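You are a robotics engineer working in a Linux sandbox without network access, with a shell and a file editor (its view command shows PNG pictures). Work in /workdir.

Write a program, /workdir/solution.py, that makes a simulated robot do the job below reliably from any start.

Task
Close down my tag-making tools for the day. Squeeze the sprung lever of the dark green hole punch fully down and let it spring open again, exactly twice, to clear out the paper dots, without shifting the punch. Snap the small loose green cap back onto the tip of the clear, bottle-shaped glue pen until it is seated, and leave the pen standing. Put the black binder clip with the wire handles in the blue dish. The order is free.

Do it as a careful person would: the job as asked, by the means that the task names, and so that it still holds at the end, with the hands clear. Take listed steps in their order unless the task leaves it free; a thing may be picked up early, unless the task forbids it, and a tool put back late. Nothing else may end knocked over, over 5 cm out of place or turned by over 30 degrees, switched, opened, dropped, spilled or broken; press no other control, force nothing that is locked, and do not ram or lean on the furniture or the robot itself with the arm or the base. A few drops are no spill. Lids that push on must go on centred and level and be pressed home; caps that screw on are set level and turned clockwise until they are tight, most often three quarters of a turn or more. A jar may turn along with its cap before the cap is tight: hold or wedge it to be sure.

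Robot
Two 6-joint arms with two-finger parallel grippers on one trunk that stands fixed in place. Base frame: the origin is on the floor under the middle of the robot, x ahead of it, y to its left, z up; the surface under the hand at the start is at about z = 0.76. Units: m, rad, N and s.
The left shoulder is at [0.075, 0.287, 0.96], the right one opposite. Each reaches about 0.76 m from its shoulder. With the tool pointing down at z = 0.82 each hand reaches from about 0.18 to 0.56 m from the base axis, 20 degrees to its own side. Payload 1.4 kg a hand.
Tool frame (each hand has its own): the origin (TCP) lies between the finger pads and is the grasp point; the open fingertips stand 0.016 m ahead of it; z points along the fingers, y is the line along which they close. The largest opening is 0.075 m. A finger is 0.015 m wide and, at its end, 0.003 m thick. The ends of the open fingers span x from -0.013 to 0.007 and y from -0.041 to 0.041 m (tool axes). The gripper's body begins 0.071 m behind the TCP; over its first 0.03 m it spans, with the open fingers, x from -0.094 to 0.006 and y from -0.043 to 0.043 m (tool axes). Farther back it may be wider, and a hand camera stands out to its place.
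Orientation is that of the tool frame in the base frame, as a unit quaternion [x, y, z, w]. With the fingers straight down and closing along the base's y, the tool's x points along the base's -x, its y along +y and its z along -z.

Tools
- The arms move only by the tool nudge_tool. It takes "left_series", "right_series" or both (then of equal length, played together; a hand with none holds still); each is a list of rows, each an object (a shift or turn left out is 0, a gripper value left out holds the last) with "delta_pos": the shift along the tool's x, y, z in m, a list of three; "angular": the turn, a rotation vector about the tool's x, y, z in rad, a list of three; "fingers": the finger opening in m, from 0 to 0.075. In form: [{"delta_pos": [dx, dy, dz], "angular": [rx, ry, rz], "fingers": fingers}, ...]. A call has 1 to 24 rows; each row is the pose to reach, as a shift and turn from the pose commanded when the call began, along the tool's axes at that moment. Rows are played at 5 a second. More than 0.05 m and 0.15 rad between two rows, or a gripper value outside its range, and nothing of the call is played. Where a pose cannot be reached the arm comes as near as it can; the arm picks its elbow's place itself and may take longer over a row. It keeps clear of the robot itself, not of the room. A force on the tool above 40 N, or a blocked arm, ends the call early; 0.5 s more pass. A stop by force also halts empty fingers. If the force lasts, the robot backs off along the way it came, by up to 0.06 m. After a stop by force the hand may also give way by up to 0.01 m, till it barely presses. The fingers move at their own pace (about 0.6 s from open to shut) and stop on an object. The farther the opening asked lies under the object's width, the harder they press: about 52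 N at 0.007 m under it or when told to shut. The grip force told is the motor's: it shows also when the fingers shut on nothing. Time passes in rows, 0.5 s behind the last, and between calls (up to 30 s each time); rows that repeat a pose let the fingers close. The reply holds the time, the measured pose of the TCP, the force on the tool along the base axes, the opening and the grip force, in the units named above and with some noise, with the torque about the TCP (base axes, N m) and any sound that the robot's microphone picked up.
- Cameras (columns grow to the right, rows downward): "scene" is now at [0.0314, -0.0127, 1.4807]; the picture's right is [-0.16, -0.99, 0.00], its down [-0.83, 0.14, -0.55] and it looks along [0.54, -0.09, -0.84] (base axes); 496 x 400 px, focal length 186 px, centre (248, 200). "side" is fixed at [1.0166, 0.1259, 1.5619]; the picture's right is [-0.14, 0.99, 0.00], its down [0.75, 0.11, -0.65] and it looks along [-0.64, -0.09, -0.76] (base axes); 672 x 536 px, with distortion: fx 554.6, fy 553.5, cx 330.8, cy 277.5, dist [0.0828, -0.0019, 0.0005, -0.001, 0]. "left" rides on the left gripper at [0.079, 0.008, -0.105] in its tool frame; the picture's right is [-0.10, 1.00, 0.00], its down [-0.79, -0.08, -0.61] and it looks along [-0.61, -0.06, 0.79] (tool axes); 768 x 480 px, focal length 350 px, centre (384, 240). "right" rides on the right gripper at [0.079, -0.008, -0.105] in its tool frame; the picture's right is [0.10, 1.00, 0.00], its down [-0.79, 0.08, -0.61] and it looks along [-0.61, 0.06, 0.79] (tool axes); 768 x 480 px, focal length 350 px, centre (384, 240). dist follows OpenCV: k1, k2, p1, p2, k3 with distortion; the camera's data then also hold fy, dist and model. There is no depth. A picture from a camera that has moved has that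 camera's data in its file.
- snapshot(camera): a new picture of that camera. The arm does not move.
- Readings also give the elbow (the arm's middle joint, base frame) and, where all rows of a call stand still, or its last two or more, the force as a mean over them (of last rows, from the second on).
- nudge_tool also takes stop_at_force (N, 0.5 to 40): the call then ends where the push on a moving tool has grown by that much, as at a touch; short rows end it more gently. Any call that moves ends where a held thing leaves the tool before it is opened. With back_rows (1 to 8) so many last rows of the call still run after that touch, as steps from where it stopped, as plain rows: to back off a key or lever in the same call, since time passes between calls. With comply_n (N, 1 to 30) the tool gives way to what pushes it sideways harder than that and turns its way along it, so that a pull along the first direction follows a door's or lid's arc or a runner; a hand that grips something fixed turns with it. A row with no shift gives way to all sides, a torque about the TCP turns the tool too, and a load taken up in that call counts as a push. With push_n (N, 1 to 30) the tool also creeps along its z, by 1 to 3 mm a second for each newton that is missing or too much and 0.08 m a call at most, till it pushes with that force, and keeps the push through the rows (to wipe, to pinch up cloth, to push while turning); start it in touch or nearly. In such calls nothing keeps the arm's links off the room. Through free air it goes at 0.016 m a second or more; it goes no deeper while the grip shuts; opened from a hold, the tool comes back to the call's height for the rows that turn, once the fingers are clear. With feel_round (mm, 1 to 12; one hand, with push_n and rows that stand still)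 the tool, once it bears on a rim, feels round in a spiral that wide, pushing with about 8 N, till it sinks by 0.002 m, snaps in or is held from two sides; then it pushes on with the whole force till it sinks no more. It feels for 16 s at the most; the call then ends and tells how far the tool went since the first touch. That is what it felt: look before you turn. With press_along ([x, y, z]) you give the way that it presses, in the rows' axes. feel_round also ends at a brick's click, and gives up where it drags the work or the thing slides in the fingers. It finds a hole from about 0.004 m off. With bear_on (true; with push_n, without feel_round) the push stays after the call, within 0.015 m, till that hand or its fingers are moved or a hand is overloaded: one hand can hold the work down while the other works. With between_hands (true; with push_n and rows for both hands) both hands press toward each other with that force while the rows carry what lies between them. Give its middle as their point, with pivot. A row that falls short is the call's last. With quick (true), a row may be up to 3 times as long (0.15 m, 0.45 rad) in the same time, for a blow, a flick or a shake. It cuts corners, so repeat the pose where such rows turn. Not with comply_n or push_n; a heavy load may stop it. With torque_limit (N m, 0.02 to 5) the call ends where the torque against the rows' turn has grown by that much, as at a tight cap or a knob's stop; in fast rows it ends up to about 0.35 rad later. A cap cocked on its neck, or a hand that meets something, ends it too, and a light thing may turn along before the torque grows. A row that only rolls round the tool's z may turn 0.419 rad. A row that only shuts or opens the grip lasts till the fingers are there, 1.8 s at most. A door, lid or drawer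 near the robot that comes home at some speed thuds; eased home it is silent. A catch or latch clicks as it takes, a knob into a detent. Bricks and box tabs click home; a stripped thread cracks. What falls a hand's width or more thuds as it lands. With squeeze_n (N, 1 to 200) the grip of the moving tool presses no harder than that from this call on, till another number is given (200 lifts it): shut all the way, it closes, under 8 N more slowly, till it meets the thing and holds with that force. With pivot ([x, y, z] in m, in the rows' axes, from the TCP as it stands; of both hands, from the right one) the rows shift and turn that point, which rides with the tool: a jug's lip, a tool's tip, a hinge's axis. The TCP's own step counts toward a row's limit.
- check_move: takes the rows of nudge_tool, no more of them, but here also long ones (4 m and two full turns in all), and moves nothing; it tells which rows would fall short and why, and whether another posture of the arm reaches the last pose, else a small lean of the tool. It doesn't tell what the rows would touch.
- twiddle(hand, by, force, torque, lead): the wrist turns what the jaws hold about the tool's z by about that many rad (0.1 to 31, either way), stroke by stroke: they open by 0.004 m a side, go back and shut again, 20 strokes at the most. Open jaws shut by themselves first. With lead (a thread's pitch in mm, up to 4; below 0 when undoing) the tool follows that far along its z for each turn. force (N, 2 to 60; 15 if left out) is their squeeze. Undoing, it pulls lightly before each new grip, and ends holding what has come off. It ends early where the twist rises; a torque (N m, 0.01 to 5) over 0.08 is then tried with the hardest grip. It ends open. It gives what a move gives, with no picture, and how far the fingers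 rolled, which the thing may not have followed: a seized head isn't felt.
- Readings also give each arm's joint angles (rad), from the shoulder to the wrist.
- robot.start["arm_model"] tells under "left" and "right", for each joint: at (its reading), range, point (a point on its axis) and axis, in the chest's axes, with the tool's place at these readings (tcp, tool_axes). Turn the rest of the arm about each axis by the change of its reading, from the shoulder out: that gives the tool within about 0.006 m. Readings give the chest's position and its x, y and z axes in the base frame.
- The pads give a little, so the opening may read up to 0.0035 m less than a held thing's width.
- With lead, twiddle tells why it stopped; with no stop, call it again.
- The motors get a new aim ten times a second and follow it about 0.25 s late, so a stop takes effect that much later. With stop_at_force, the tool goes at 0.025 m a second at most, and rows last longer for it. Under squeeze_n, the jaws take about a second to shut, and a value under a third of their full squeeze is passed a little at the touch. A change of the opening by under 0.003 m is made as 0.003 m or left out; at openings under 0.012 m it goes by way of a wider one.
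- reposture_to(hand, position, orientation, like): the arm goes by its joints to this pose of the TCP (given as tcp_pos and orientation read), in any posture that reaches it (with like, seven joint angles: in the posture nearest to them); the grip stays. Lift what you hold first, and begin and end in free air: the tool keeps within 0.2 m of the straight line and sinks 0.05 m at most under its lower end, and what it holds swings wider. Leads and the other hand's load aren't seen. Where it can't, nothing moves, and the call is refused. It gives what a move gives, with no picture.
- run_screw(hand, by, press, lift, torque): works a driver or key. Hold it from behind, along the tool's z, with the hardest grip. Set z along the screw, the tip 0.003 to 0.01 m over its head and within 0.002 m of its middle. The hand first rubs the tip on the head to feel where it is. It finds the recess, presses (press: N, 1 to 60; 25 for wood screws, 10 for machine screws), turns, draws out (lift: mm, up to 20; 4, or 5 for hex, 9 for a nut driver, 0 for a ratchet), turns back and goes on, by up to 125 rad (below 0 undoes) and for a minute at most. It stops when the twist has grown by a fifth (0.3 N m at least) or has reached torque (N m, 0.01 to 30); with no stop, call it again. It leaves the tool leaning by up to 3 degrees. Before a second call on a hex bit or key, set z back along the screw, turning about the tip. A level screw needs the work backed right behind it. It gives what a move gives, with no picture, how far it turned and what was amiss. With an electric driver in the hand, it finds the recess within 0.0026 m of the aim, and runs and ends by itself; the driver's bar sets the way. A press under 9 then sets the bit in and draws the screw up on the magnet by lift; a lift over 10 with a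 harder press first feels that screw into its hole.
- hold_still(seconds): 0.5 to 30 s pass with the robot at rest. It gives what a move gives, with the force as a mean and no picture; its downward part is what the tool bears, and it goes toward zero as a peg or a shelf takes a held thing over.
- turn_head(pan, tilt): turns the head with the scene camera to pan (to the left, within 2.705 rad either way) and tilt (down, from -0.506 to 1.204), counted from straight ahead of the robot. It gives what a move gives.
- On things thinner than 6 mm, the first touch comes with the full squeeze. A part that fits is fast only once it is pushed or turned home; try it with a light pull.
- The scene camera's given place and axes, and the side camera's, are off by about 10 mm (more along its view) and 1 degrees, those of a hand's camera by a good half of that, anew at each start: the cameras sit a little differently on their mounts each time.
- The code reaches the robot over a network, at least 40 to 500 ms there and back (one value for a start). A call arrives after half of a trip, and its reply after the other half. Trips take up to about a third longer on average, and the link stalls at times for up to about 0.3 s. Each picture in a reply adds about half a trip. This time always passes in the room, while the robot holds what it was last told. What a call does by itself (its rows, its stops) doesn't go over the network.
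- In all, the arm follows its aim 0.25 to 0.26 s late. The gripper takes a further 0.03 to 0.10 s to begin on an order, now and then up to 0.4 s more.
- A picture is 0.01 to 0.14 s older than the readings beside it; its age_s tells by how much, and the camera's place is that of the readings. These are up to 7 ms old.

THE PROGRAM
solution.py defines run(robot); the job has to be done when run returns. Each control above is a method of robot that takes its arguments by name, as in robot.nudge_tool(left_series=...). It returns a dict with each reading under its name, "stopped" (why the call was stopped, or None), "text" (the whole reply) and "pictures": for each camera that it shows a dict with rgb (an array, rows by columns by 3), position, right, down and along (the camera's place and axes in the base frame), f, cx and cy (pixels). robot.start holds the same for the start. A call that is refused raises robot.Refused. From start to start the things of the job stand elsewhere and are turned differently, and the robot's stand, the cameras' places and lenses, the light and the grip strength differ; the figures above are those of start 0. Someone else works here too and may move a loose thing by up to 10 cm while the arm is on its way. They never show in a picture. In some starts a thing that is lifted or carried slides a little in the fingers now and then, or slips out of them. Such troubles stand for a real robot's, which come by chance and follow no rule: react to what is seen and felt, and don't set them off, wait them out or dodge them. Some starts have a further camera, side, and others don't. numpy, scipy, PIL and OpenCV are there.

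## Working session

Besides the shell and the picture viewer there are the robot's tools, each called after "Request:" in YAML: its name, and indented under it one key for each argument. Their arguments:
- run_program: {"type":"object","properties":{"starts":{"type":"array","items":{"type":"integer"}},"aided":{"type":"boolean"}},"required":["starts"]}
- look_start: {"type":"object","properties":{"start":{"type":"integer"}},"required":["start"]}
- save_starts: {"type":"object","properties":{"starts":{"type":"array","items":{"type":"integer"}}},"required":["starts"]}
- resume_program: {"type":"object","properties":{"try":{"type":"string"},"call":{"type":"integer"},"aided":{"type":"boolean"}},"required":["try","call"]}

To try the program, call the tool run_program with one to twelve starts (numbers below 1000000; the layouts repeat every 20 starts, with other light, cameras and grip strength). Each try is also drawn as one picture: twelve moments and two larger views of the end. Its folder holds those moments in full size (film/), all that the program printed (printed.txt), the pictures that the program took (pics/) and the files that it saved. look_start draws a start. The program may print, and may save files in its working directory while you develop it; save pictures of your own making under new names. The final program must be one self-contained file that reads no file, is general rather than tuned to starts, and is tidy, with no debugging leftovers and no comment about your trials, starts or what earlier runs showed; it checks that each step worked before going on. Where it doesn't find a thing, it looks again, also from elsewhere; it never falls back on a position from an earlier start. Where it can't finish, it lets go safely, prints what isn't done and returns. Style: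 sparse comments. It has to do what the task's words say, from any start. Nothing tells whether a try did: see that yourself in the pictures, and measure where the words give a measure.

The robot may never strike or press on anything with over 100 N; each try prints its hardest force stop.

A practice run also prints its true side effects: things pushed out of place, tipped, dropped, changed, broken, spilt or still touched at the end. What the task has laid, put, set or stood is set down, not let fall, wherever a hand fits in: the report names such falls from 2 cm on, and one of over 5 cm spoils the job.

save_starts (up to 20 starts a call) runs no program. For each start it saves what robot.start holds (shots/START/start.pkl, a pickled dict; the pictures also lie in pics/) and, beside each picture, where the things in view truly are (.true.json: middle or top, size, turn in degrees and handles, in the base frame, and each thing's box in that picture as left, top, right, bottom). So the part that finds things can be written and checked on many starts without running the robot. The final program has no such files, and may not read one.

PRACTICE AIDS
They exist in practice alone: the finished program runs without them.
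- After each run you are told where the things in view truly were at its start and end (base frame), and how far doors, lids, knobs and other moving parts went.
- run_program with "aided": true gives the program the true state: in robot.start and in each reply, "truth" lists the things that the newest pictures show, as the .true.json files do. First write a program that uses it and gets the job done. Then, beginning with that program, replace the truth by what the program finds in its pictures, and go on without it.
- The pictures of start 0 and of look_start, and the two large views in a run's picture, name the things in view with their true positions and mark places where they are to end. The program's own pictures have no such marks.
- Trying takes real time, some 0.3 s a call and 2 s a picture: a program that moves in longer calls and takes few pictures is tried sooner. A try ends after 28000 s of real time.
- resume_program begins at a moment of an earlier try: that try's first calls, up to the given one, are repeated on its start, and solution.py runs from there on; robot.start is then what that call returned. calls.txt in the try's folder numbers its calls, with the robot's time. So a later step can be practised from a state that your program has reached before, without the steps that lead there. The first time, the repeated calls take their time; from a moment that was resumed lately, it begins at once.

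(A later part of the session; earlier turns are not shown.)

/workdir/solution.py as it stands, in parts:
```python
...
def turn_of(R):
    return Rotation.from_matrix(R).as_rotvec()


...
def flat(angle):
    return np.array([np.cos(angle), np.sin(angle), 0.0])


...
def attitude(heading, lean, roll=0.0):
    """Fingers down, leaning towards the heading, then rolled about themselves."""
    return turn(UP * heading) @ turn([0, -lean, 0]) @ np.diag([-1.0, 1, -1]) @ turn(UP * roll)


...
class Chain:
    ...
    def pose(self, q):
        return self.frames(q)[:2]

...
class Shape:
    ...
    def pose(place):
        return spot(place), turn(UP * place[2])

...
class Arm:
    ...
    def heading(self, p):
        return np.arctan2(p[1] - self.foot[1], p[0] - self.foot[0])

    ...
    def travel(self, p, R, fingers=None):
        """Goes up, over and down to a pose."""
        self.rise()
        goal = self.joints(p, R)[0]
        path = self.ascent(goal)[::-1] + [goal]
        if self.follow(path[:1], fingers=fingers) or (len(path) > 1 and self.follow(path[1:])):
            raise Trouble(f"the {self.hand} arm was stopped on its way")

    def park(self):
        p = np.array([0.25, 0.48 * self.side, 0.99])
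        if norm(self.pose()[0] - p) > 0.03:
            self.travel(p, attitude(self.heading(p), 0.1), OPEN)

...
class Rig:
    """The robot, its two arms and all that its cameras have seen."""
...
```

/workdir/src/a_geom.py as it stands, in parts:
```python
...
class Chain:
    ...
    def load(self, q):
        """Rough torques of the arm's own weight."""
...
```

```bash
cd /workdir && python3 - <<'E'
import pickle,numpy as np
np.set_printoptions(precision=3,suppress=True,linewidth=200)
L=pickle.load(open('runs/015_start32/log.pkl','rb'))
for i in range(86,104):
    n,kw,r=L[i][:3]
    if 'left_joint angles' in r and n=='nudge_tool': print(i,np.array(r['left_joint angles']),r['left_tcp_pos'],np.array(kw['left_series'][-1]['delta_pos'])*1000,np.array(kw['left_series'][-1]['angular'])*1000)
E
grep -E "^\[(8[0-9]|9[0-9]|10[0-9]|11[0-9])\]" runs/015_start32/notes.txt | cut -c1-150
```

```text
86 [ 0.454  0.827  0.     1.192  0.684  1.436 -0.26 ] [0.5264, 0.0603, 0.8506] [-1.717  0.402 -2.446] [-2.388  0.651 -1.263]
88 [ 0.456  0.874  0.     1.292  0.534  1.438 -0.258] [0.525, 0.0604, 0.8059] [21.982 -0.854 42.803] [ 1.455 -0.016  0.583]
90 [ 0.456  0.878  0.     1.297  0.525  1.438 -0.258] [0.5251, 0.0605, 0.8033] [ 1.774 -0.045  2.029] [-1.425 -3.373  0.472]
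91 [ 0.456  0.867  0.     1.314  0.503  1.438 -0.258] [0.5267, 0.0595, 0.8051] [-16.11    2.311 -15.241] [-13.371 -49.413   6.563]
92 [ 0.456  0.852  0.     1.325  0.494  1.438 -0.258] [0.5272, 0.0595, 0.81] [ 0.991 -0.19  -0.577] [-1.549 -4.118  0.426]
93 [ 0.454  0.853  0.     1.337  0.475  1.438 -0.258] [0.5279, 0.0596, 0.8074] [ 4.111 -0.249  5.091] [ 0.419  3.969 -0.583]
94 [ 0.456  0.853  0.     1.351  0.461  1.438 -0.258] [0.5262, 0.06, 0.8041] [ 2.719 -1.013  2.469] [0.944 1.835 0.681]
95 [ 0.456  0.846  0.     1.356  0.457  1.438 -0.258] [0.5267, 0.0595, 0.8065] [-6.139  0.786 -7.266] [ -6.249 -22.156   2.715]
96 [ 0.456  0.841  0.     1.36   0.45   1.438 -0.258] [0.5275, 0.0591, 0.8081] [-0.873  0.535  1.206] [-2.544 -7.698  0.831]
97 [ 0.456  0.841  0.     1.365  0.433  1.438 -0.258] [0.5295, 0.0574, 0.8078] [2.655 0.048 4.501] [-0.065  1.866 -0.454]
98 [ 0.456  0.841  0.     1.372  0.426  1.438 -0.258] [0.5286, 0.0583, 0.8057] [ 1.632 -0.133  1.116] [ 0.042  1.817 -0.611]
99 [ 0.456  0.841  0.     1.382  0.419  1.438 -0.258] [0.5272, 0.0591, 0.8033] [ 1.341 -0.135  0.523] [-0.227  0.698 -0.483]
100 [ 0.454  0.827  0.     1.391  0.414  1.438 -0.258] [0.5281, 0.0595, 0.8083] [-6.024  0.816 -6.884] [ -5.447 -19.353   2.149]
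101 [ 0.456  0.827  0.     1.401  0.403  1.438 -0.258] [0.5271, 0.0597, 0.8061] [ 4.552 -1.179  4.879] [ 2.108  6.408 -0.031]
102 [ 0.456  0.913  0.     1.312  0.478  1.436 -0.26 ] [0.5248, 0.0601, 0.7842] [19.342 -2.285 23.874] [ 26.93   89.577 -12.162]
103 [ 0.456  0.916  0.     1.323  0.466  1.438 -0.26 ] [0.5238, 0.0605, 0.7805] [ 6.595 -0.797  5.562] [ 0.956  7.034 -0.883]
[83]   check cap 0.92 1.0 [-2.2 -3.2  0. ]
[83] plan clip 0.0569008196769822 [ 0.3168 -0.298  -0.9004]
[87]   check binder clip 0.92 1.0 [ -0.3   0.3 -18.9]
[89]   check binder clip 0.9 1.0 [ -0.4   0.2 -13.6]
[101]   UNSETTLED [ 4.1 -1.7  1.8 30.5 62.2  2.5]
[114]   UNSETTLED [ 3.5 -1.6 -1.8 34.6 77.2  4.5]
[115]   clip width 0.0309
[116] plan drop 0.0 [ 0.4258 -0.0887 -0.9004] [-0.0155  0.0032  0.0297]
[116]   low
[118]   check blue dish 0.92 1.0 [-0.3  0.3  0. ]
```

```bash
cd /workdir && cat dev/aims.py; cd dev; python3 aims.py 015_start32 left 82 104 2>&1 | head -40
```

```text
from lib import *
def trace(run,hand):
    """(call, aim, q) after each move of this hand; aims rebuilt from the rows"""
    L=pickle.load(open(f'runs/{run}/log.pkl','rb'));rig=Rig(Fake(L[0][2]));a=rig.arms[hand];ch=a.chain;aim=a.q();out=[]
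    for i,(n,kw,r) in enumerate(L):
        if n=='nudge_tool' and hand+'_series' in kw:
            rig.state=r;p0,R0=ch.pose(aim)
            for row in kw[hand+'_series']: aim=ch.solve(p0+R0@row['delta_pos'],R0@turn(row['angular']),aim,-1)[0]
            q=a.q()
            if r['stopped']: aim=q
            out.append((i,aim,q,r))
    return out,a
if __name__=='__main__':
    np.set_printoptions(precision=1,suppress=True,linewidth=200,formatter={'float':lambda x:'%5.1f'%x})
    T,a=trace(sys.argv[1],sys.argv[2]);lo,hi=map(int,sys.argv[3:5])
    for (i0,a0,q0,_),(i,aim,q,r) in zip(T,T[1:]):
        if lo<=i<=hi: print(i,'daim',(aim-a0)*1e3,'dq',(q-q0)*1e3,'lead',(aim-q)*1e3)
82 daim [  0.0   0.0   0.0   0.0   0.0   0.0] dq [  2.0   0.0  -2.0   0.0   0.0   0.0] lead [  1.3   6.5   3.2  -0.8  -2.1  -3.5]
84 daim [-590.8 -52.7 209.9 -216.4 -131.2 -295.6] dq [-586.0  -9.0 140.0 -183.0 -127.0 -292.0] lead [ -3.5 -37.2  73.0 -34.2  -6.3  -7.0]
85 daim [  1.4  19.0 342.8 -334.5  -0.2  -0.4] dq [  0.0 -27.0 398.0 -363.0  -4.0  -3.0] lead [ -2.0   8.8  17.9  -5.7  -2.5  -4.4]
86 daim [  0.2  -0.3 -11.5  11.8   2.5   1.4] dq [  0.0   1.0   3.0   5.0   0.0   0.0] lead [ -1.9   7.5   3.4   1.1   0.1  -3.0]
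88 daim [  1.4  55.9  97.1 -152.8  -0.8   0.7] dq [  2.0  47.0 100.0 -150.0   2.0   2.0] lead [ -2.5  16.4   0.6  -1.8  -2.8  -4.3]
90 daim [ -0.1  -1.9  15.5 -17.3   0.5  -0.1] dq [  0.0   4.0   5.0  -9.0   0.0   0.0] lead [ -2.6  10.5  11.1 -10.0  -2.3  -4.4]
91 daim [ -0.3 -42.1   5.0 -14.5  -0.0   0.2] dq [  0.0 -11.0  17.0 -22.0   0.0   0.0] lead [ -2.8 -20.6  -1.0  -2.6  -2.3  -4.2]
92 daim [ -0.2  -8.4  16.6 -12.6   0.3   0.0] dq [  0.0 -15.0  11.0  -9.0   0.0   0.0] lead [ -3.0 -14.0   4.6  -6.1  -2.0  -4.2]
93 daim [ -0.1   8.4  10.6 -15.0   0.6  -0.0] dq [ -2.0   1.0  12.0 -19.0   0.0   0.0] lead [ -1.1  -6.5   3.2  -2.2  -1.4  -4.2]
94 daim [  1.2   1.4  11.7 -11.2   0.1   0.1] dq [  2.0   0.0  14.0 -14.0   0.0   0.0] lead [ -1.9  -5.1   0.9   0.6  -1.3  -4.1]
95 daim [ -0.2 -24.9  13.4 -11.7   0.2   0.2] dq [  0.0  -7.0   5.0  -4.0   0.0   0.0] lead [ -2.1 -23.0   9.3  -7.1  -1.1  -3.9]
96 daim [ -0.1   0.3   4.8 -13.2   0.4   0.1] dq [  0.0  -5.0   4.0  -7.0   0.0   0.0] lead [ -2.2 -17.7  10.1 -13.3  -0.7  -3.8]
97 daim [ -0.1   9.7   4.0 -11.9   0.5   0.1] dq [  0.0   0.0   5.0 -17.0   0.0   0.0] lead [ -2.3  -8.0   9.1  -8.2  -0.2  -3.7]
98 daim [ -0.2   1.0   5.2  -4.4   0.3   0.2] dq [  0.0   0.0   7.0  -7.0   0.0   0.0] lead [ -2.5  -7.1   7.3  -5.6   0.2  -3.4]
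99 daim [ -0.2  -1.1   6.7  -4.9   0.3   0.2] dq [  0.0   0.0  10.0  -7.0   0.0   0.0] lead [ -2.7  -8.2   4.0  -3.5   0.5  -3.2]
100 daim [ -0.3 -22.4   9.4  -7.3   0.1   0.3] dq [ -2.0 -14.0   9.0  -5.0   0.0   0.0] lead [ -1.0 -16.5   4.4  -5.8   0.6  -2.9]
101 daim [  1.2   9.4   8.6 -11.4   0.2   0.2] dq [  2.0   0.0  10.0 -11.0   0.0   0.0] lead [ -1.8  -7.1   3.0  -6.2   0.8  -2.7]
102 daim [ -0.2 107.1 -98.2  85.5  -3.0  -0.5] dq [  0.0  86.0 -89.0  75.0  -2.0  -2.0] lead [ -1.9  13.9  -6.2   4.3  -0.2  -1.3]
103 daim [ -0.0   5.7  21.4 -20.0   0.9  -0.1] dq [  0.0   3.0  11.0 -12.0   2.0   0.0] lead [ -2.0  16.7   4.2  -3.7  -1.3  -1.4]
104 daim [  0.3  -1.1  10.4 -20.0   0.3   0.0] dq [ -2.0   0.0   7.0 -10.0  -2.0   0.0] lead [  0.3  15.6   7.6 -13.7   1.0  -1.3]
```

```bash
cd /workdir/dev; python3 aims.py 015_start13 right 126 137 2>&1 | cut -c1-170;  python3 aims.py 015_start13 right 152 166 2>&1 | cut -c1-170; cd ..; python3 - <<'E'
import pickle,numpy as np
L=pickle.load(open('runs/015_start13/log.pkl','rb'))
for i in list(range(126,134))+list(range(152,160)):
    r=L[i][2]
    if 'right_force' in r: print(i,r['right_tcp_pos'],r['right_force'],r['right_joint angles'])
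E
```

```text
126 daim [ -1.3  18.7  12.2  -9.9  -0.5  -1.2] dq [  0.0  11.0   7.0 -17.0   1.0   0.0] lead [ -5.3  59.3  52.7  66.3  -5.5  -7.4]
127 daim [ -0.9  19.1  12.2 -10.9  -0.3  -0.8] dq [  2.0  19.0   6.0 -16.0   0.0   0.0] lead [ -8.2  59.4  58.9  71.4  -5.8  -8.2]
128 daim [ -0.4  23.6  12.6 -23.4  -0.1  -0.4] dq [  0.0   9.0  12.0 -22.0   0.0   1.0] lead [ -8.6  74.0  59.5  70.0  -5.9  -9.6]
129 daim [  0.5  22.1  13.6 -13.2   0.2   0.4] dq [  0.0   0.0   0.0   0.0   0.0  -1.0] lead [ -8.2  96.1  73.1  56.8  -5.7  -8.2]
130 daim [ 14.9 -110.7 -75.4 178.0   0.4  14.1] dq [  5.0 -65.0 -61.0 141.0  -7.0   5.0] lead [  1.8  50.4  58.7  93.9   1.7   0.9]
131 daim [ -4.8 -52.3 -56.1  95.2   3.2  -4.7] dq [  2.0 -26.0 -28.0 199.0   2.0  -2.0] lead [ -5.1  24.0  30.5  -9.9   2.9  -1.8]
132 daim [  0.0   0.0   0.0   0.0   0.0   0.0] dq [  0.0  -2.0   9.0   3.0   0.0   0.0] lead [ -5.1  26.0  21.5 -12.9   2.9  -1.8]
134 daim [  0.0   0.0   0.0   0.0   0.0   0.0] dq [ -2.0   0.0   0.0   4.0   4.0  -3.0] lead [ -3.1  26.0  21.5 -16.9  -1.1   1.2]
135 daim [  1.5 -21.5  -4.4 -100.9  -1.8   0.2] dq [  2.0 -14.0  -2.0 -93.0   0.0   3.0] lead [ -3.5  18.5  19.2 -24.9  -3.0  -1.6]
136 daim [  0.3  23.5  -1.3 -48.5  -0.5   0.1] dq [  1.0  11.0   0.0 -40.0   1.0   0.0] lead [ -4.3  31.1  17.9 -33.4  -4.4  -1.5]
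137 daim [  0.1   4.4  -0.7 -22.3  -0.4   0.1] dq [ -1.0   5.0   0.0  -3.0   0.0  -2.0] lead [ -3.2  30.5  17.2 -52.7  -4.8   0.7]
152 daim [ -1.8  24.7  14.4 -17.7  -0.5  -1.6] dq [  0.0  14.0   6.0 -16.0  -1.0   0.0] lead [ -7.3  89.5  69.9  10.9  -1.9  -7.3]
153 daim [ -0.9  25.3  15.8 -12.7  -0.1  -0.7] dq [ -4.0  17.0   8.0 -22.0  -4.0   0.0] lead [ -4.1  97.9  77.7  20.2   2.0  -8.0]
154 daim [ -0.1  28.3  16.2 -19.2   0.1   0.0] dq [  0.0   0.0   0.0   0.0   0.0   0.0] lead [ -4.2 126.2  93.8   1.1   2.1  -8.0]
155 daim [ 28.0 -108.6 -66.5 148.9   3.4  20.8] dq [ 21.0 -64.0 -43.0 110.0  14.0  12.0] lead [  2.9  81.6  70.3  39.9  -8.5   0.8]
156 daim [ -7.3 -58.8 -53.8  99.4  -6.2  -7.5] dq [ -5.0 -21.0 -37.0 165.0 -14.0  -5.0] lead [  0.6  43.8  53.5 -25.7  -0.8  -1.7]
157 daim [  0.0   0.0   0.0   0.0   0.0   0.0] dq [  2.0   0.0   7.0   6.0   0.0   0.0] lead [ -1.4  43.8  46.5 -31.7  -0.8  -1.7]
159 daim [  0.9 -198.6 -306.7 504.9  -0.4  -1.1] dq [  0.0 -177.0 -297.0 490.0   0.0   0.0] lead [ -0.5  22.2  36.9 -16.8  -1.1  -2.8]
160 daim [129.4 530.5 -492.6  56.6  -2.9  19.6] dq [125.0 508.0 -494.0  58.0   0.0  14.0] lead [  3.9  44.7  38.3 -18.2  -4.1   2.8]
162 daim [-1093.1 -178.9 -62.0 311.8  84.2 -21.2] dq [-1096.0 -141.0 -61.0 314.0  35.0 -19.0] lead [  6.8   6.8  37.3 -20.3  45.1   0.6]
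126 [0.3098, -0.2467, 0.8185] [-2.0, 0.1, 19.2] [0.206, -0.08, 0.0, 2.635, 0.11, 1.553, -0.045]
127 [0.3087, -0.2465, 0.8139] [-2.1, 0.6, 20.8] [0.208, -0.061, 0.0, 2.641, 0.094, 1.553, -0.045]
128 [0.3081, -0.2468, 0.8107] [-2.9, -0.7, 22.0] [0.208, -0.052, 0.0, 2.653, 0.072, 1.553, -0.044]
129 [0.3082, -0.2468, 0.8107] [-3.2, 0.2, 21.8] [0.208, -0.052, 0.0, 2.653, 0.072, 1.553, -0.045]
130 [0.3075, -0.2443, 0.8315] [2.3, 0.1, 7.9] [0.213, -0.117, 0.0, 2.592, 0.213, 1.546, -0.04]
131 [0.2744, -0.2514, 0.8344] [0.1, -0.3, 0.5] [0.215, -0.143, 0.0, 2.564, 0.412, 1.548, -0.042]
132 [0.2712, -0.2522, 0.8327] [-0.6, -0.5, -0.4] [0.215, -0.145, 0.0, 2.573, 0.415, 1.548, -0.042]
152 [0.3044, -0.2493, 0.8161] [-3.5, 0.2, 21.8] [0.201, -0.08, 0.0, 2.641, 0.127, 1.552, -0.049]
153 [0.3029, -0.2495, 0.811] [-4.0, 0.7, 24.5] [0.197, -0.063, 0.0, 2.649, 0.105, 1.548, -0.049]
154 [0.303, -0.2495, 0.811] [-3.4, 0.4, 24.4] [0.197, -0.063, 0.0, 2.649, 0.105, 1.548, -0.049]
155 [0.3033, -0.246, 0.8301] [0.0, -1.1, 9.7] [0.218, -0.127, 0.0, 2.606, 0.215, 1.562, -0.037]
156 [0.2809, -0.2502, 0.8355] [3.7, 0.8, 0.4] [0.213, -0.148, 0.0, 2.569, 0.38, 1.548, -0.042]
157 [0.2767, -0.2508, 0.8336] [1.6, 1.2, -0.7] [0.215, -0.148, 0.0, 2.576, 0.386, 1.548, -0.042]
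159 [0.272, -0.2516, 0.9323] [0.0, -0.8, -2.6] [0.215, -0.325, 0.0, 2.279, 0.876, 1.548, -0.042]
```

```bash
cd /workdir; cat dev/exp8.py; head -c 1500 runs/014_start12/notes.txt; python3 -c "
import pickle
s=pickle.load(open('shots/0/start.pkl','rb'));m=s['arm_model']['right']
for k in m: print(k,m[k])"
```

```text
def run(robot):
    rig = Rig(robot)
    rig.arms['left'].park()
    arm = rig.arms['right']
    p = np.array([0.3, -0.2, 0.95]); arm.travel(p, attitude(arm.heading(p), 0.3))
    first = True
    for head in (0.0, 0.5, 1.0, 1.25):
      for z in (0.78, 0.83, 0.88, 0.94):
        out = []
        for lean in (0.0, 0.3, 0.6):
            p0, R0 = arm.chain.pose(arm.aim); rows = []; rs = np.arange(0.34, 0.09, -0.02); ok = []
            for r in rs:
                p = np.r_[(arm.foot + r * flat(head))[:2], z]; R = attitude(head, lean); ok.append(arm.reaches(p, R))
                rows.append({"delta_pos": (R0.T @ (p - p0)).tolist(), "angular": turn_of(R0.T @ R).tolist()})
            t = robot.r.check_move(right_series=rows)
            if first: note(t); first = False
            import re
            body = [int(m) for m in re.findall(r"row (\d+)[^;)]{0,40}robot's body", t['text'])]
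            out.append((round(rs[body[0] - 1], 2) if body else None, round(rs[ok.index(False)], 2) if False in ok else None))
        note(head, z, [tuple(None if x is None else float(x) for x in o) for o in out])
[2] {'stopped': None, 'text': "right hand would fall short: row 11, 12, 13 (row 11: the arm would meet the robot's body; short by 0.004 m and 0.0 rad; no clear posture reaches the last pose from here)", 'right hand would fall short': "row 11, 12, 13 (row 11: the arm would meet the robot's body; short by 0.004 m and 0.0 rad; no clear posture reaches the last pose from here)", 'truth': [{'name': 'punch lever', 'centre': [0.262, -0.191, 0.81], 'moves': 'turns', 'axis': [0.71, 0.71, 0.0], 'pivot': [0.226, -0.155, 0.794], 'now': -0.0, 'shut_open': [0.0, 22.0]}, {'name': 'glue pen', 'centre': [0.347, -0.17, 0.817], 'size': [0.036, 0.029, 0.114], 'yaw': 0.0, 'tilt': 0, 'foot_top_z': [0.76, 0.873]}, {'name': 'binder clip', 'centre': [0.546, 0.045, 0.768], 'size': [0.032, 0.053, 0.017], 'yaw': -134.0, 'tilt': 0, 'foot_top_z': [0.76, 0.777]}, {'name': 'blue sorting dish', 'centre': [0.537, 0.198, 0.776], 'size': [0.112, 0.109, 0.033], 'yaw': -37.0, 'tilt': 0, 'foot_top_z': [0.76, 0.793]}, {'name': 'one-hole punch', 'centre': [0.251, -0.18, 0.78], 'size': [0.05, 0.1, 0.04], 'yaw': -135.0, 'tilt': 0, 'foot_top_z': [0.76, 0.8]}, {'name': 'stapler arm', 'centre': [0.39, -0.359, 0.774], 'moves': 'turns', 'axis': [0.0, 0.0, -1.0], 'pivot': [0.322, -0.343, 0.774], 'now': -0.0, 'shut_open': [0.0, 7.0]}, {'name': 'staple magazine', 'centre': [0.373, -0.373, 0.774], 'moves': 'turns', 'axis': [0.0, 0.0, -1.0], 'pivot': [0.322, -0.343, 0.774], 'now': -0.0, 'shut_open': [0.0, 4.0]}, {'name': 'rose-at [0.51627, 0.22532, 0.0, 1.55439, 1.35787, 1.56312, 0.51452]
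range [[-2.58309, 3.01942], [-1.53589, 2.05949], [0.0, 0.0], [0.03491, 3.05433], [-1.53589, 1.53589], [0.03491, 3.10669], [-2.05949, 2.05949]]
point [[0.06, -0.3, -0.0409], [0.0774, -0.2901, 0.0], [0.0774, -0.2901, 0.0], [0.1287, -0.261, 0.2573], [0.3479, -0.1366, 0.2652], [0.3826, -0.1169, 0.1914], [0.3482, -0.1361, 0.1559]]
axis [[0.0, 0.0, 1.0], [-0.4936, 0.8697, 0.0], [0.0, 0.0, 0.0], [-0.4936, 0.8697, 0.0], [-0.4936, 0.8697, 0.0], [-0.8697, -0.4936, -0.004], [-0.0003, 0.0086, -1.0]]
slides [False, False, False, False, False, False, False]
tcp [0.3042, -0.1351, 0.0249]
tool_axes [[-1.0, -0.0017, 0.0003], [-0.0017, 1.0, 0.0086], [-0.0003, 0.0086, -1.0]]
```

```bash
cd /workdir; cat > dev/exp9.py <<'E'


def run(robot):
    import re, pickle
    rig = Rig(robot)
    rig.arms['left'].park()
    arm = rig.arms['right']
    p = np.array([0.4, -0.15, 0.95]); arm.travel(p, attitude(arm.heading(p), 0.3))
    rng = np.random.default_rng(0); out = []
    for n in range(400):
        head, z, lean, tw = rng.uniform(-0.2, 1.3), rng.uniform(0.72, 0.97), rng.uniform(-0.2, 0.85), rng.uniform(-1.5, 1.5) * (n % 3 > 0)
        p0, R0 = arm.chain.pose(arm.aim); rows = []; rs = np.arange(0.40, 0.11, -0.0125); poses = []
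        for r in rs:
            p = np.r_[(arm.foot + r * flat(head))[:2], z]; R = attitude(head + tw, lean); poses.append((p, R))
            rows.append({"delta_pos": (R0.T @ (p - p0)).tolist(), "angular": turn_of(R0.T @ R).tolist()})
        out.append((head, z, lean, tw, poses, robot.check_move(right_series=rows)['text']))
    pickle.dump(out, open('body.pkl', 'wb'))
E
cat src/*.py dev/exp9.py | grep -v '#D$' > solution.py
```

```text
(no output)
```

Request:
run_program:
  starts: [15]

```text
start 15: the program ran to its end; ended at 101 s after 402 calls; force stops 0; side effects: none; picture: runs/016_start15/film.png
truly, at the start (base frame, m): punch lever middle [0.57, -0.15, 0.81], turned to -0.0 degrees (shut 0.0, open 22.0); glue pen middle [0.42, -0.022, 0.817], turned 6.0 degrees; binder clip middle [0.451, 0.147, 0.768], turned 57.0 degrees; blue sorting dish middle [0.623, 0.196, 0.776], turned -10.0 degrees; cap of the glue pen middle [0.55, 0.08, 0.769], turned -90.0 degrees; one-hole punch middle [0.555, -0.15, 0.78], turned -90.0 degrees
truly, at the end (base frame, m): punch lever middle [0.57, -0.15, 0.81], turned to -0.0 degrees (shut 0.0, open 22.0); glue pen middle [0.42, -0.022, 0.817], turned 6.0 degrees; binder clip middle [0.451, 0.147, 0.768], turned 57.0 degrees; blue sorting dish middle [0.623, 0.196, 0.776], turned -10.0 degrees; one-hole punch middle [0.555, -0.15, 0.78], turned -90.0 degrees; cap of the glue pen middle [0.55, 0.08, 0.769], turned -90.0 degrees; stapler arm middle [0.78, -0.178, 0.774], turned to -0.0 degrees (shut 0.0, open 7.0); staple magazine middle [0.777, -0.2, 0.774], turned to -0.0 degrees (shut 0.0, open 4.0); rose-gold stapler middle [0.779, -0.211, 0.774], turned 13.0 degrees; cream hang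 card with a checked header middle [0.777, -0.005, 0.762], turned -85.0 degrees
truly, parts that move: punch lever turns from 0 (shut) to 22 (open) degrees: -0 at the start, -0 to -0 on the way, -0 at the end; stapler arm turns from 0 (shut) to 7 (open) degrees: -0 at the start, -0 to -0 on the way, -0 at the end; staple magazine turns from 0 (shut) to 4 (open) degrees: -0 at the start, -0 to -0 on the way, -0 at the end
```

```bash
cd /workdir && wc -l src/*.py && cat build.sh && cat src/a_geom.py
```

```text
  146 src/a_geom.py
  324 src/b_calib.py
  192 src/c_things.py
  222 src/d_arm.py
  607 src/e_job.py
 1491 total
#!/bin/bash
# ./build.sh final | ./build.sh [extra files]
cd /workdir
if [ "$1" = final ]; then cat src/*.py | grep -v '#D$' > solution.py; else cat src/*.py "$@" > solution.py; fi
python3 -m py_compile solution.py
"""Punch twice, cap the glue pen and put the binder clip in the dish.

The arms are soft and their readings are off, so the hand cameras first calibrate them on the
grain of the table top. Things are then found by fitting their outlines in several pictures.
"""
from functools import lru_cache
from itertools import product

import cv2
import numpy as np
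from scipy import ndimage
from scipy.optimize import minimize
from scipy.spatial.transform import Rotation

HANDS = ("left", "right")
TABLE = 0.76
UP = np.array([0.0, 0.0, 1.0])
ELBOW = 0.55  # with a straighter elbow the force that is reckoned from the motors runs wild


class Trouble(Exception):
    """A step could not be done."""


class Again(Trouble):
    """A thing is not where it was taken to be, and the step has to begin anew."""


# ---------------------------------------------------------------- geometry

def norm(v):
    return float(np.linalg.norm(v))


def turn(v):
    return Rotation.from_rotvec(v).as_matrix()


def turn_of(R):
    return Rotation.from_matrix(R).as_rotvec()


def wrap(a):
    return (a + np.pi) % (2 * np.pi) - np.pi


def flat(angle):
    return np.array([np.cos(angle), np.sin(angle), 0.0])


def spot(xy, height=0.0):
    return np.array([xy[0], xy[1], TABLE + height])


def attitude(heading, lean, roll=0.0):
    """Fingers down, leaning towards the heading, then rolled about themselves."""
    return turn(UP * heading) @ turn([0, -lean, 0]) @ np.diag([-1.0, 1, -1]) @ turn(UP * roll)


def ramp(x, low, high):
    return np.clip((x - low) / (high - low), 0, 1)


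def lathe(*profile):
    """Points on a turned shape, from (height, radius) pairs in mm."""
    a = np.arange(20) * np.pi / 10
    return np.vstack([np.c_[r * np.cos(a), r * np.sin(a), np.full(20, z)] for z, r in profile]) / 1000


def prism(half, *outline):
    """Corners of an outline of (x, z) pairs in mm, drawn out to both sides."""
    return np.array([(x, side * half, z) for x, z in outline for side in (-1, 1)]) / 1000


def block(half, x0, x1, z0, z1):
    return prism(half, (x0, z0), (x1, z0), (x1, z1), (x0, z1))


def gripper(width):
    """The convex parts of a hand, in its tool frame: two fingers, body, wrist, camera."""
    finger = np.array([(-4, 0, 15.8), (7.8, 0, 15.8), (-4, 3, 15.8), (7.8, 3, 15.8),
                       (-90, 0, -64), (11, 0, -64), (-90, 12, -64), (11, 26, -64)]) / 1000 + [0, width / 2, 0]
    return [finger, finger * [1, -1, 1], block(50, -94, 10, -100, -64),
            block(32, -78, -10, -200, -100), block(20, 70, 104, -136, -102)]


def pose_gap(p, R, p0, R0):
    return np.r_[p - p0, turn_of(R @ R0.T)]


class Chain:
    """Kinematics of one arm."""

    def __init__(self, model, chest):
        self.used = [i for i, a in enumerate(model["axis"]) if norm(a) > 0.5]
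        self.zero = np.array(model["at"])[self.used]
        self.limits = np.array(model["range"])[self.used]
        self.limits[2, 0] = ELBOW
        self.points = np.array(model["point"])[self.used] + chest
        axes = np.array(model["axis"])[self.used]
        self.axes = axes / np.linalg.norm(axes, axis=1, keepdims=True)
        self.tcp = np.array(model["tcp"]) + chest
        self.tool = Rotation.from_matrix(np.array(model["tool_axes"]).T).as_matrix()

    def frames(self, q):
        R, t = np.eye(3), np.zeros(3)
        points, axes = np.empty((6, 3)), np.empty((6, 3))
        for i, step in enumerate(turn(self.axes * (q - self.zero)[:, None])):
            points[i], axes[i] = R @ self.points[i] + t, R @ self.axes[i]
            R = R @ step
            t = points[i] - R @ self.points[i]
        return R @ self.tcp + t, R @ self.tool, points, axes

    def pose(self, q):
        return self.frames(q)[:2]

    def jacobian(self, q, offset=(0, 0, 0)):
        """Place of a point of the tool, the tool's axes and their Jacobian."""
        p, R, points, axes = self.frames(q)
        p = p + R @ offset
        return p, R, np.vstack([np.cross(axes, p - points).T, axes.T])

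    def solve(self, p, R, q, margin=0.0):
        """Joint angles nearest to q for a pose, and by how much they miss it."""
        weight = np.r_[1, 1, 1, 0.3, 0.3, 0.3]
        for _ in range(40):
            p0, R0, J = self.jacobian(q)
            gap, J = pose_gap(p, R, p0, R0) * weight, J * weight[:, None]
            if norm(gap) < 2e-5:
                break
            step = J.T @ np.linalg.solve(J @ J.T + 2e-5 * np.eye(6), gap)
            step *= min(1.0, 0.4 / np.abs(step).max())
            q, last = np.clip(q + step, self.limits[:, 0] + margin, self.limits[:, 1] - margin), q
            if norm(q - last) < 1e-5:
                break
        return q, norm(gap)

    def load(self, q):
        """Rough torques of the arm's own weight."""
        p, _, points, axes = self.frames(q)
        torque = np.zeros(6)
        for first, at, kilos in ((2, points[2], 1.2), (3, points[3], 0.8), (5, 0.75 * points[5] + 0.25 * p, 1.1)):
            torque[:first] += np.sum(axes * np.cross(at - points, -9.81 * kilos * UP), axis=1)[:first]
        return torque
```

```bash
cd /workdir && cat src/d_arm.py
```

```text
# ---------------------------------------------------------------- motion

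GAINS = np.array([80.0, 77.0, 80.0, 19.5, 10.0, 10.0])
LAG = np.array([0.003, 0.013, 0.006, 0.006, 0.005, 0.005])
OPEN = 0.075
HIGH = TABLE + 0.155
TIP = np.array([0.003, 0, 0.0158])


class Arm:
    """Moves one arm by true poses."""

    def __init__(self, rig, hand):
        self.rig, self.hand = rig, hand
        self.body = rig.survey.bodies[hand]
        self.chain = self.body.chain
        self.foot = self.chain.points[0]
        self.side = np.sign(self.foot[1])
        self.aim = self.q()
        self.held, self.cargo = 0.0, np.zeros((0, 3))

    def read(self, name):
        return self.rig.state[f"{self.hand}_{name}"]

    def q(self):
        return np.array(self.read("joint angles"))[self.chain.used]

    def pose(self, point=(0, 0, 0)):
        return self.body.tool(self.q(), point)[:2]

    def heading(self, p):
        return np.arctan2(p[1] - self.foot[1], p[0] - self.foot[0])

    def distance(self, p):
        return norm(p[:2] - self.foot[:2])

    def joints(self, p, R, margin=0.02):
        seed = np.r_[self.heading(p), 0.6, 1.3, 0.8, 1.57, 0] * [self.chain.axes[0, 2], 1, 1, 1, 1, 1]
        return self.body.joints(p, R, seed, margin)

    def reaches(self, p, R):
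        lens, lean = p + R @ self.body.lens, R[:, 2] @ flat(self.heading(p))
        if self.distance(p) < 0.2 + 0.1 * lean or (lens[0] < 0.195 and abs(lens[1]) < 0.22 and lens[2] < 0.97):
            return False
        return self.joints(p, R, 0.06)[1] < 5e-4

    def parts(self, q, width):
        """The convex parts of the hand and the forearm, in the room."""
        p, R, _ = self.body.tool(q)
        points = self.chain.frames(q)[2]
        cube = block(40, -40, 40, -40, 40)
        forearm = [np.vstack([points[i] + cube, points[i + 1] + cube]) for i in (2, 3, 4)]
        return [p + part @ R.T for part in gripper(width)] + forearm

    def play(self, aims, fingers=None):
        """Plays a list of joint aims as rows, and tells whether they were stopped."""
        for first in range(0, len(aims), 24):
            p0, R0 = self.chain.pose(self.aim)
            rows = []
            for q in aims[first:first + 24]:
                p, R = self.chain.pose(q)
                rows.append({"delta_pos": (R0.T @ (p - p0)).tolist(), "angular": turn_of(R0.T @ R).tolist()})
                if fingers is not None:
                    rows[-1]["fingers"] = float(fingers)
            reply = self.rig.call("nudge_tool", **{self.hand + "_series": rows})
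            stopped = reply["stopped"] or "out of reach" in reply["text"]
            if stopped and self.held:
                self.rig.call("hold_still", seconds=1.0)
            self.aim = self.q() if stopped else q
            if self.read("width") < 0.4 * self.held:
                self.held, self.cargo = 0.0, np.zeros((0, 3))
                raise Again("it slipped out of the fingers")
            if stopped:
                return True
        return False

    def glide(self, goals, pace=0.04, fingers=None):
        """Goes through joint aims, in rows no longer than the pace."""
        aims, low, high = [self.aim], self.chain.limits[:, 0] + 0.01, self.chain.limits[:, 1] - 0.01
        for goal in goals:
            start, goal = aims[-1], np.clip(goal, low, high)
            count = int(np.abs(goal - start).max() / 0.1) + 1
            while True:
                steps = np.linspace(start, goal, count + 1)
                poses = [self.chain.pose(q) for q in steps]
                gaps = [pose_gap(*a, *b) for a, b in zip(poses, poses[1:])]
                if all(norm(gap[:3]) < pace and norm(gap[3:]) < 0.12 for gap in gaps):
                    break
                count += 1
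            aims += list(steps[1:])
        return self.play(aims[1:] + aims[-1:], fingers)

    def line(self, p, R, q):
        """Joint angles along the straight line from the pose at q."""
        p0, R0, _ = self.body.tool(q)
        swing = turn_of(R @ R0.T)
        count = int(np.ceil(max(norm(p - p0) / 0.03, norm(swing) / 0.1, 1)))
        path = []
        for t in np.arange(1, count + 1) / count:
            q = self.body.joints(p0 + t * (p - p0), turn(t * swing) @ R0, q, 0.02)[0]
            path.append(q)
        return path

    def follow(self, path, **options):
        aims = [q + LAG * np.clip((q - before) / 0.006, -1, 1) for before, q in zip([self.q()] + path, path)]
        stopped = self.glide(aims, **options)
        q = self.q()
        if not stopped and np.abs(self.aim - q).max() > 0.05:
            self.aim = q
        return stopped

    def move(self, p, R, **options):
        return self.follow(self.line(p, R, self.q()), **options)

    def ascent(self, q):
        """Joint angles straight up from q, till the whole hand is above the things on the table."""
        p, R, _ = self.body.tool(q)
        lowest = p[2] + (np.vstack(gripper(OPEN)) @ R[2]).min()
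        return self.line(p + UP * (HIGH - lowest), R, q) if lowest < HIGH - 0.003 else []

    def rise(self, **options):
        path = self.ascent(self.q())
        if path:
            self.follow(path, **options)

    def travel(self, p, R, fingers=None):
        """Goes up, over and down to a pose."""
        self.rise()
        goal = self.joints(p, R)[0]
        path = self.ascent(goal)[::-1] + [goal]
        if self.follow(path[:1], fingers=fingers) or (len(path) > 1 and self.follow(path[1:])):
            raise Trouble(f"the {self.hand} arm was stopped on its way")

    def park(self):
        p = np.array([0.25, 0.48 * self.side, 0.99])
        if norm(self.pose()[0] - p) > 0.03:
            self.travel(p, attitude(self.heading(p), 0.1), OPEN)

    def fingers(self, width):
        self.play([self.aim] * 4, width)
        return self.read("width")

    def release(self, width):
        self.held, self.cargo = 0.0, np.zeros((0, 3))
        self.fingers(width)

    def correction(self, gap, J):
        """The small turn of the joints that makes up a gap in the pose, best of all in its position."""
        weight = 1 / np.repeat([0.0003, 0.02], 3)
        A = J * weight[:, None]
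        return np.linalg.solve(A.T @ A + np.diag(1e6 / np.array([10, 10, 2, 10, 10, 5]) ** 2), A.T @ (gap * weight))

    def creep(self, p, R, point):
        """One small step of a point of the tool towards p, against the joints' friction."""
        q = self.q()
        now, R0, J = self.body.tool(q, point)
        step = self.correction(pose_gap(p, R, now, R0), J)
        lead = self.aim - q + 0.7 * step
        if abs(step[1]) > 0.002:
            lead[1] += np.sign(step[1]) * max(0.008 - np.sign(step[1]) * (self.aim - q)[1], 0)
        most = 0.02 + LAG + np.abs(step)
        self.glide([q + np.clip(lead, -most, most)])

    def settle(self, p, R, point=(0, 0, 0), aside=0.0008, up=0.001, tries=12):
        """Brings a point of the tool to p, and tells whether it got there."""
        for n in range(tries + 1):
            gap, ease = pose_gap(p, R, *self.pose(point)), 1 + 0.6 * n / tries
            if norm(gap[:2]) < aside * ease and abs(gap[2]) < up * ease and norm(gap[3:]) < 0.03:
                note("  settle", n, (gap * 1000).round(1))  #D
                return True
            if n < tries:
                self.creep(p, R, point)
        note("  UNSETTLED", (gap * 1000).round(1))  #D
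        return False

    def bearing(self, q, force, point):
        """The aim at which the arm, standing at q, presses a point of the tool down with this force."""
        return q - force * self.body.tool(q, point)[2][2] / GAINS

    def push(self, point):
        """The force with which the joints press a point of the tool down."""
        q = self.q()
        lever = self.body.tool(q, point)[2][2]
        return -(GAINS * (self.aim - q)) @ lever / (lever @ lever)


class Rig:
    """The robot, its two arms and all that its cameras have seen."""

    def __init__(self, robot):
        self.robot, self.state = robot, robot.start
        self.survey = Survey(robot.start)
        self.arms = {hand: Arm(self, hand) for hand in HANDS}
        self.snaps = 0

    def call(self, name, **arguments):
        try:
            reply = getattr(self.robot, name)(**arguments)
        except self.robot.Refused as refusal:
            raise Trouble(f"a move was refused ({refusal})") from None
        if "left_tcp_pos" in reply:
            self.state = reply
        self.snaps += sum(line.startswith("heard") and "snap" in line for line in reply["text"].splitlines())
        return reply

    def other(self, arm):
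        return self.arms[HANDS[arm.hand == "left"]]

    def look(self, arm):
        picture = self.call("snapshot", camera=arm.hand)["pictures"][arm.hand]
        view = self.survey.add(picture, arm.hand, arm.q())
        other = self.other(arm)
        view.width, view.beside = arm.read("width"), other.parts(other.q(), other.read("width"))
        view.call = len(_LOG) - 1  #D
        self.mask(view)
        return view

    def mask(self, view):
        p, R = self.survey.bodies[view.hand].holder(view)
        view.hide([p + part @ R.T for part in gripper(view.width)[:3]] + view.beside)
```

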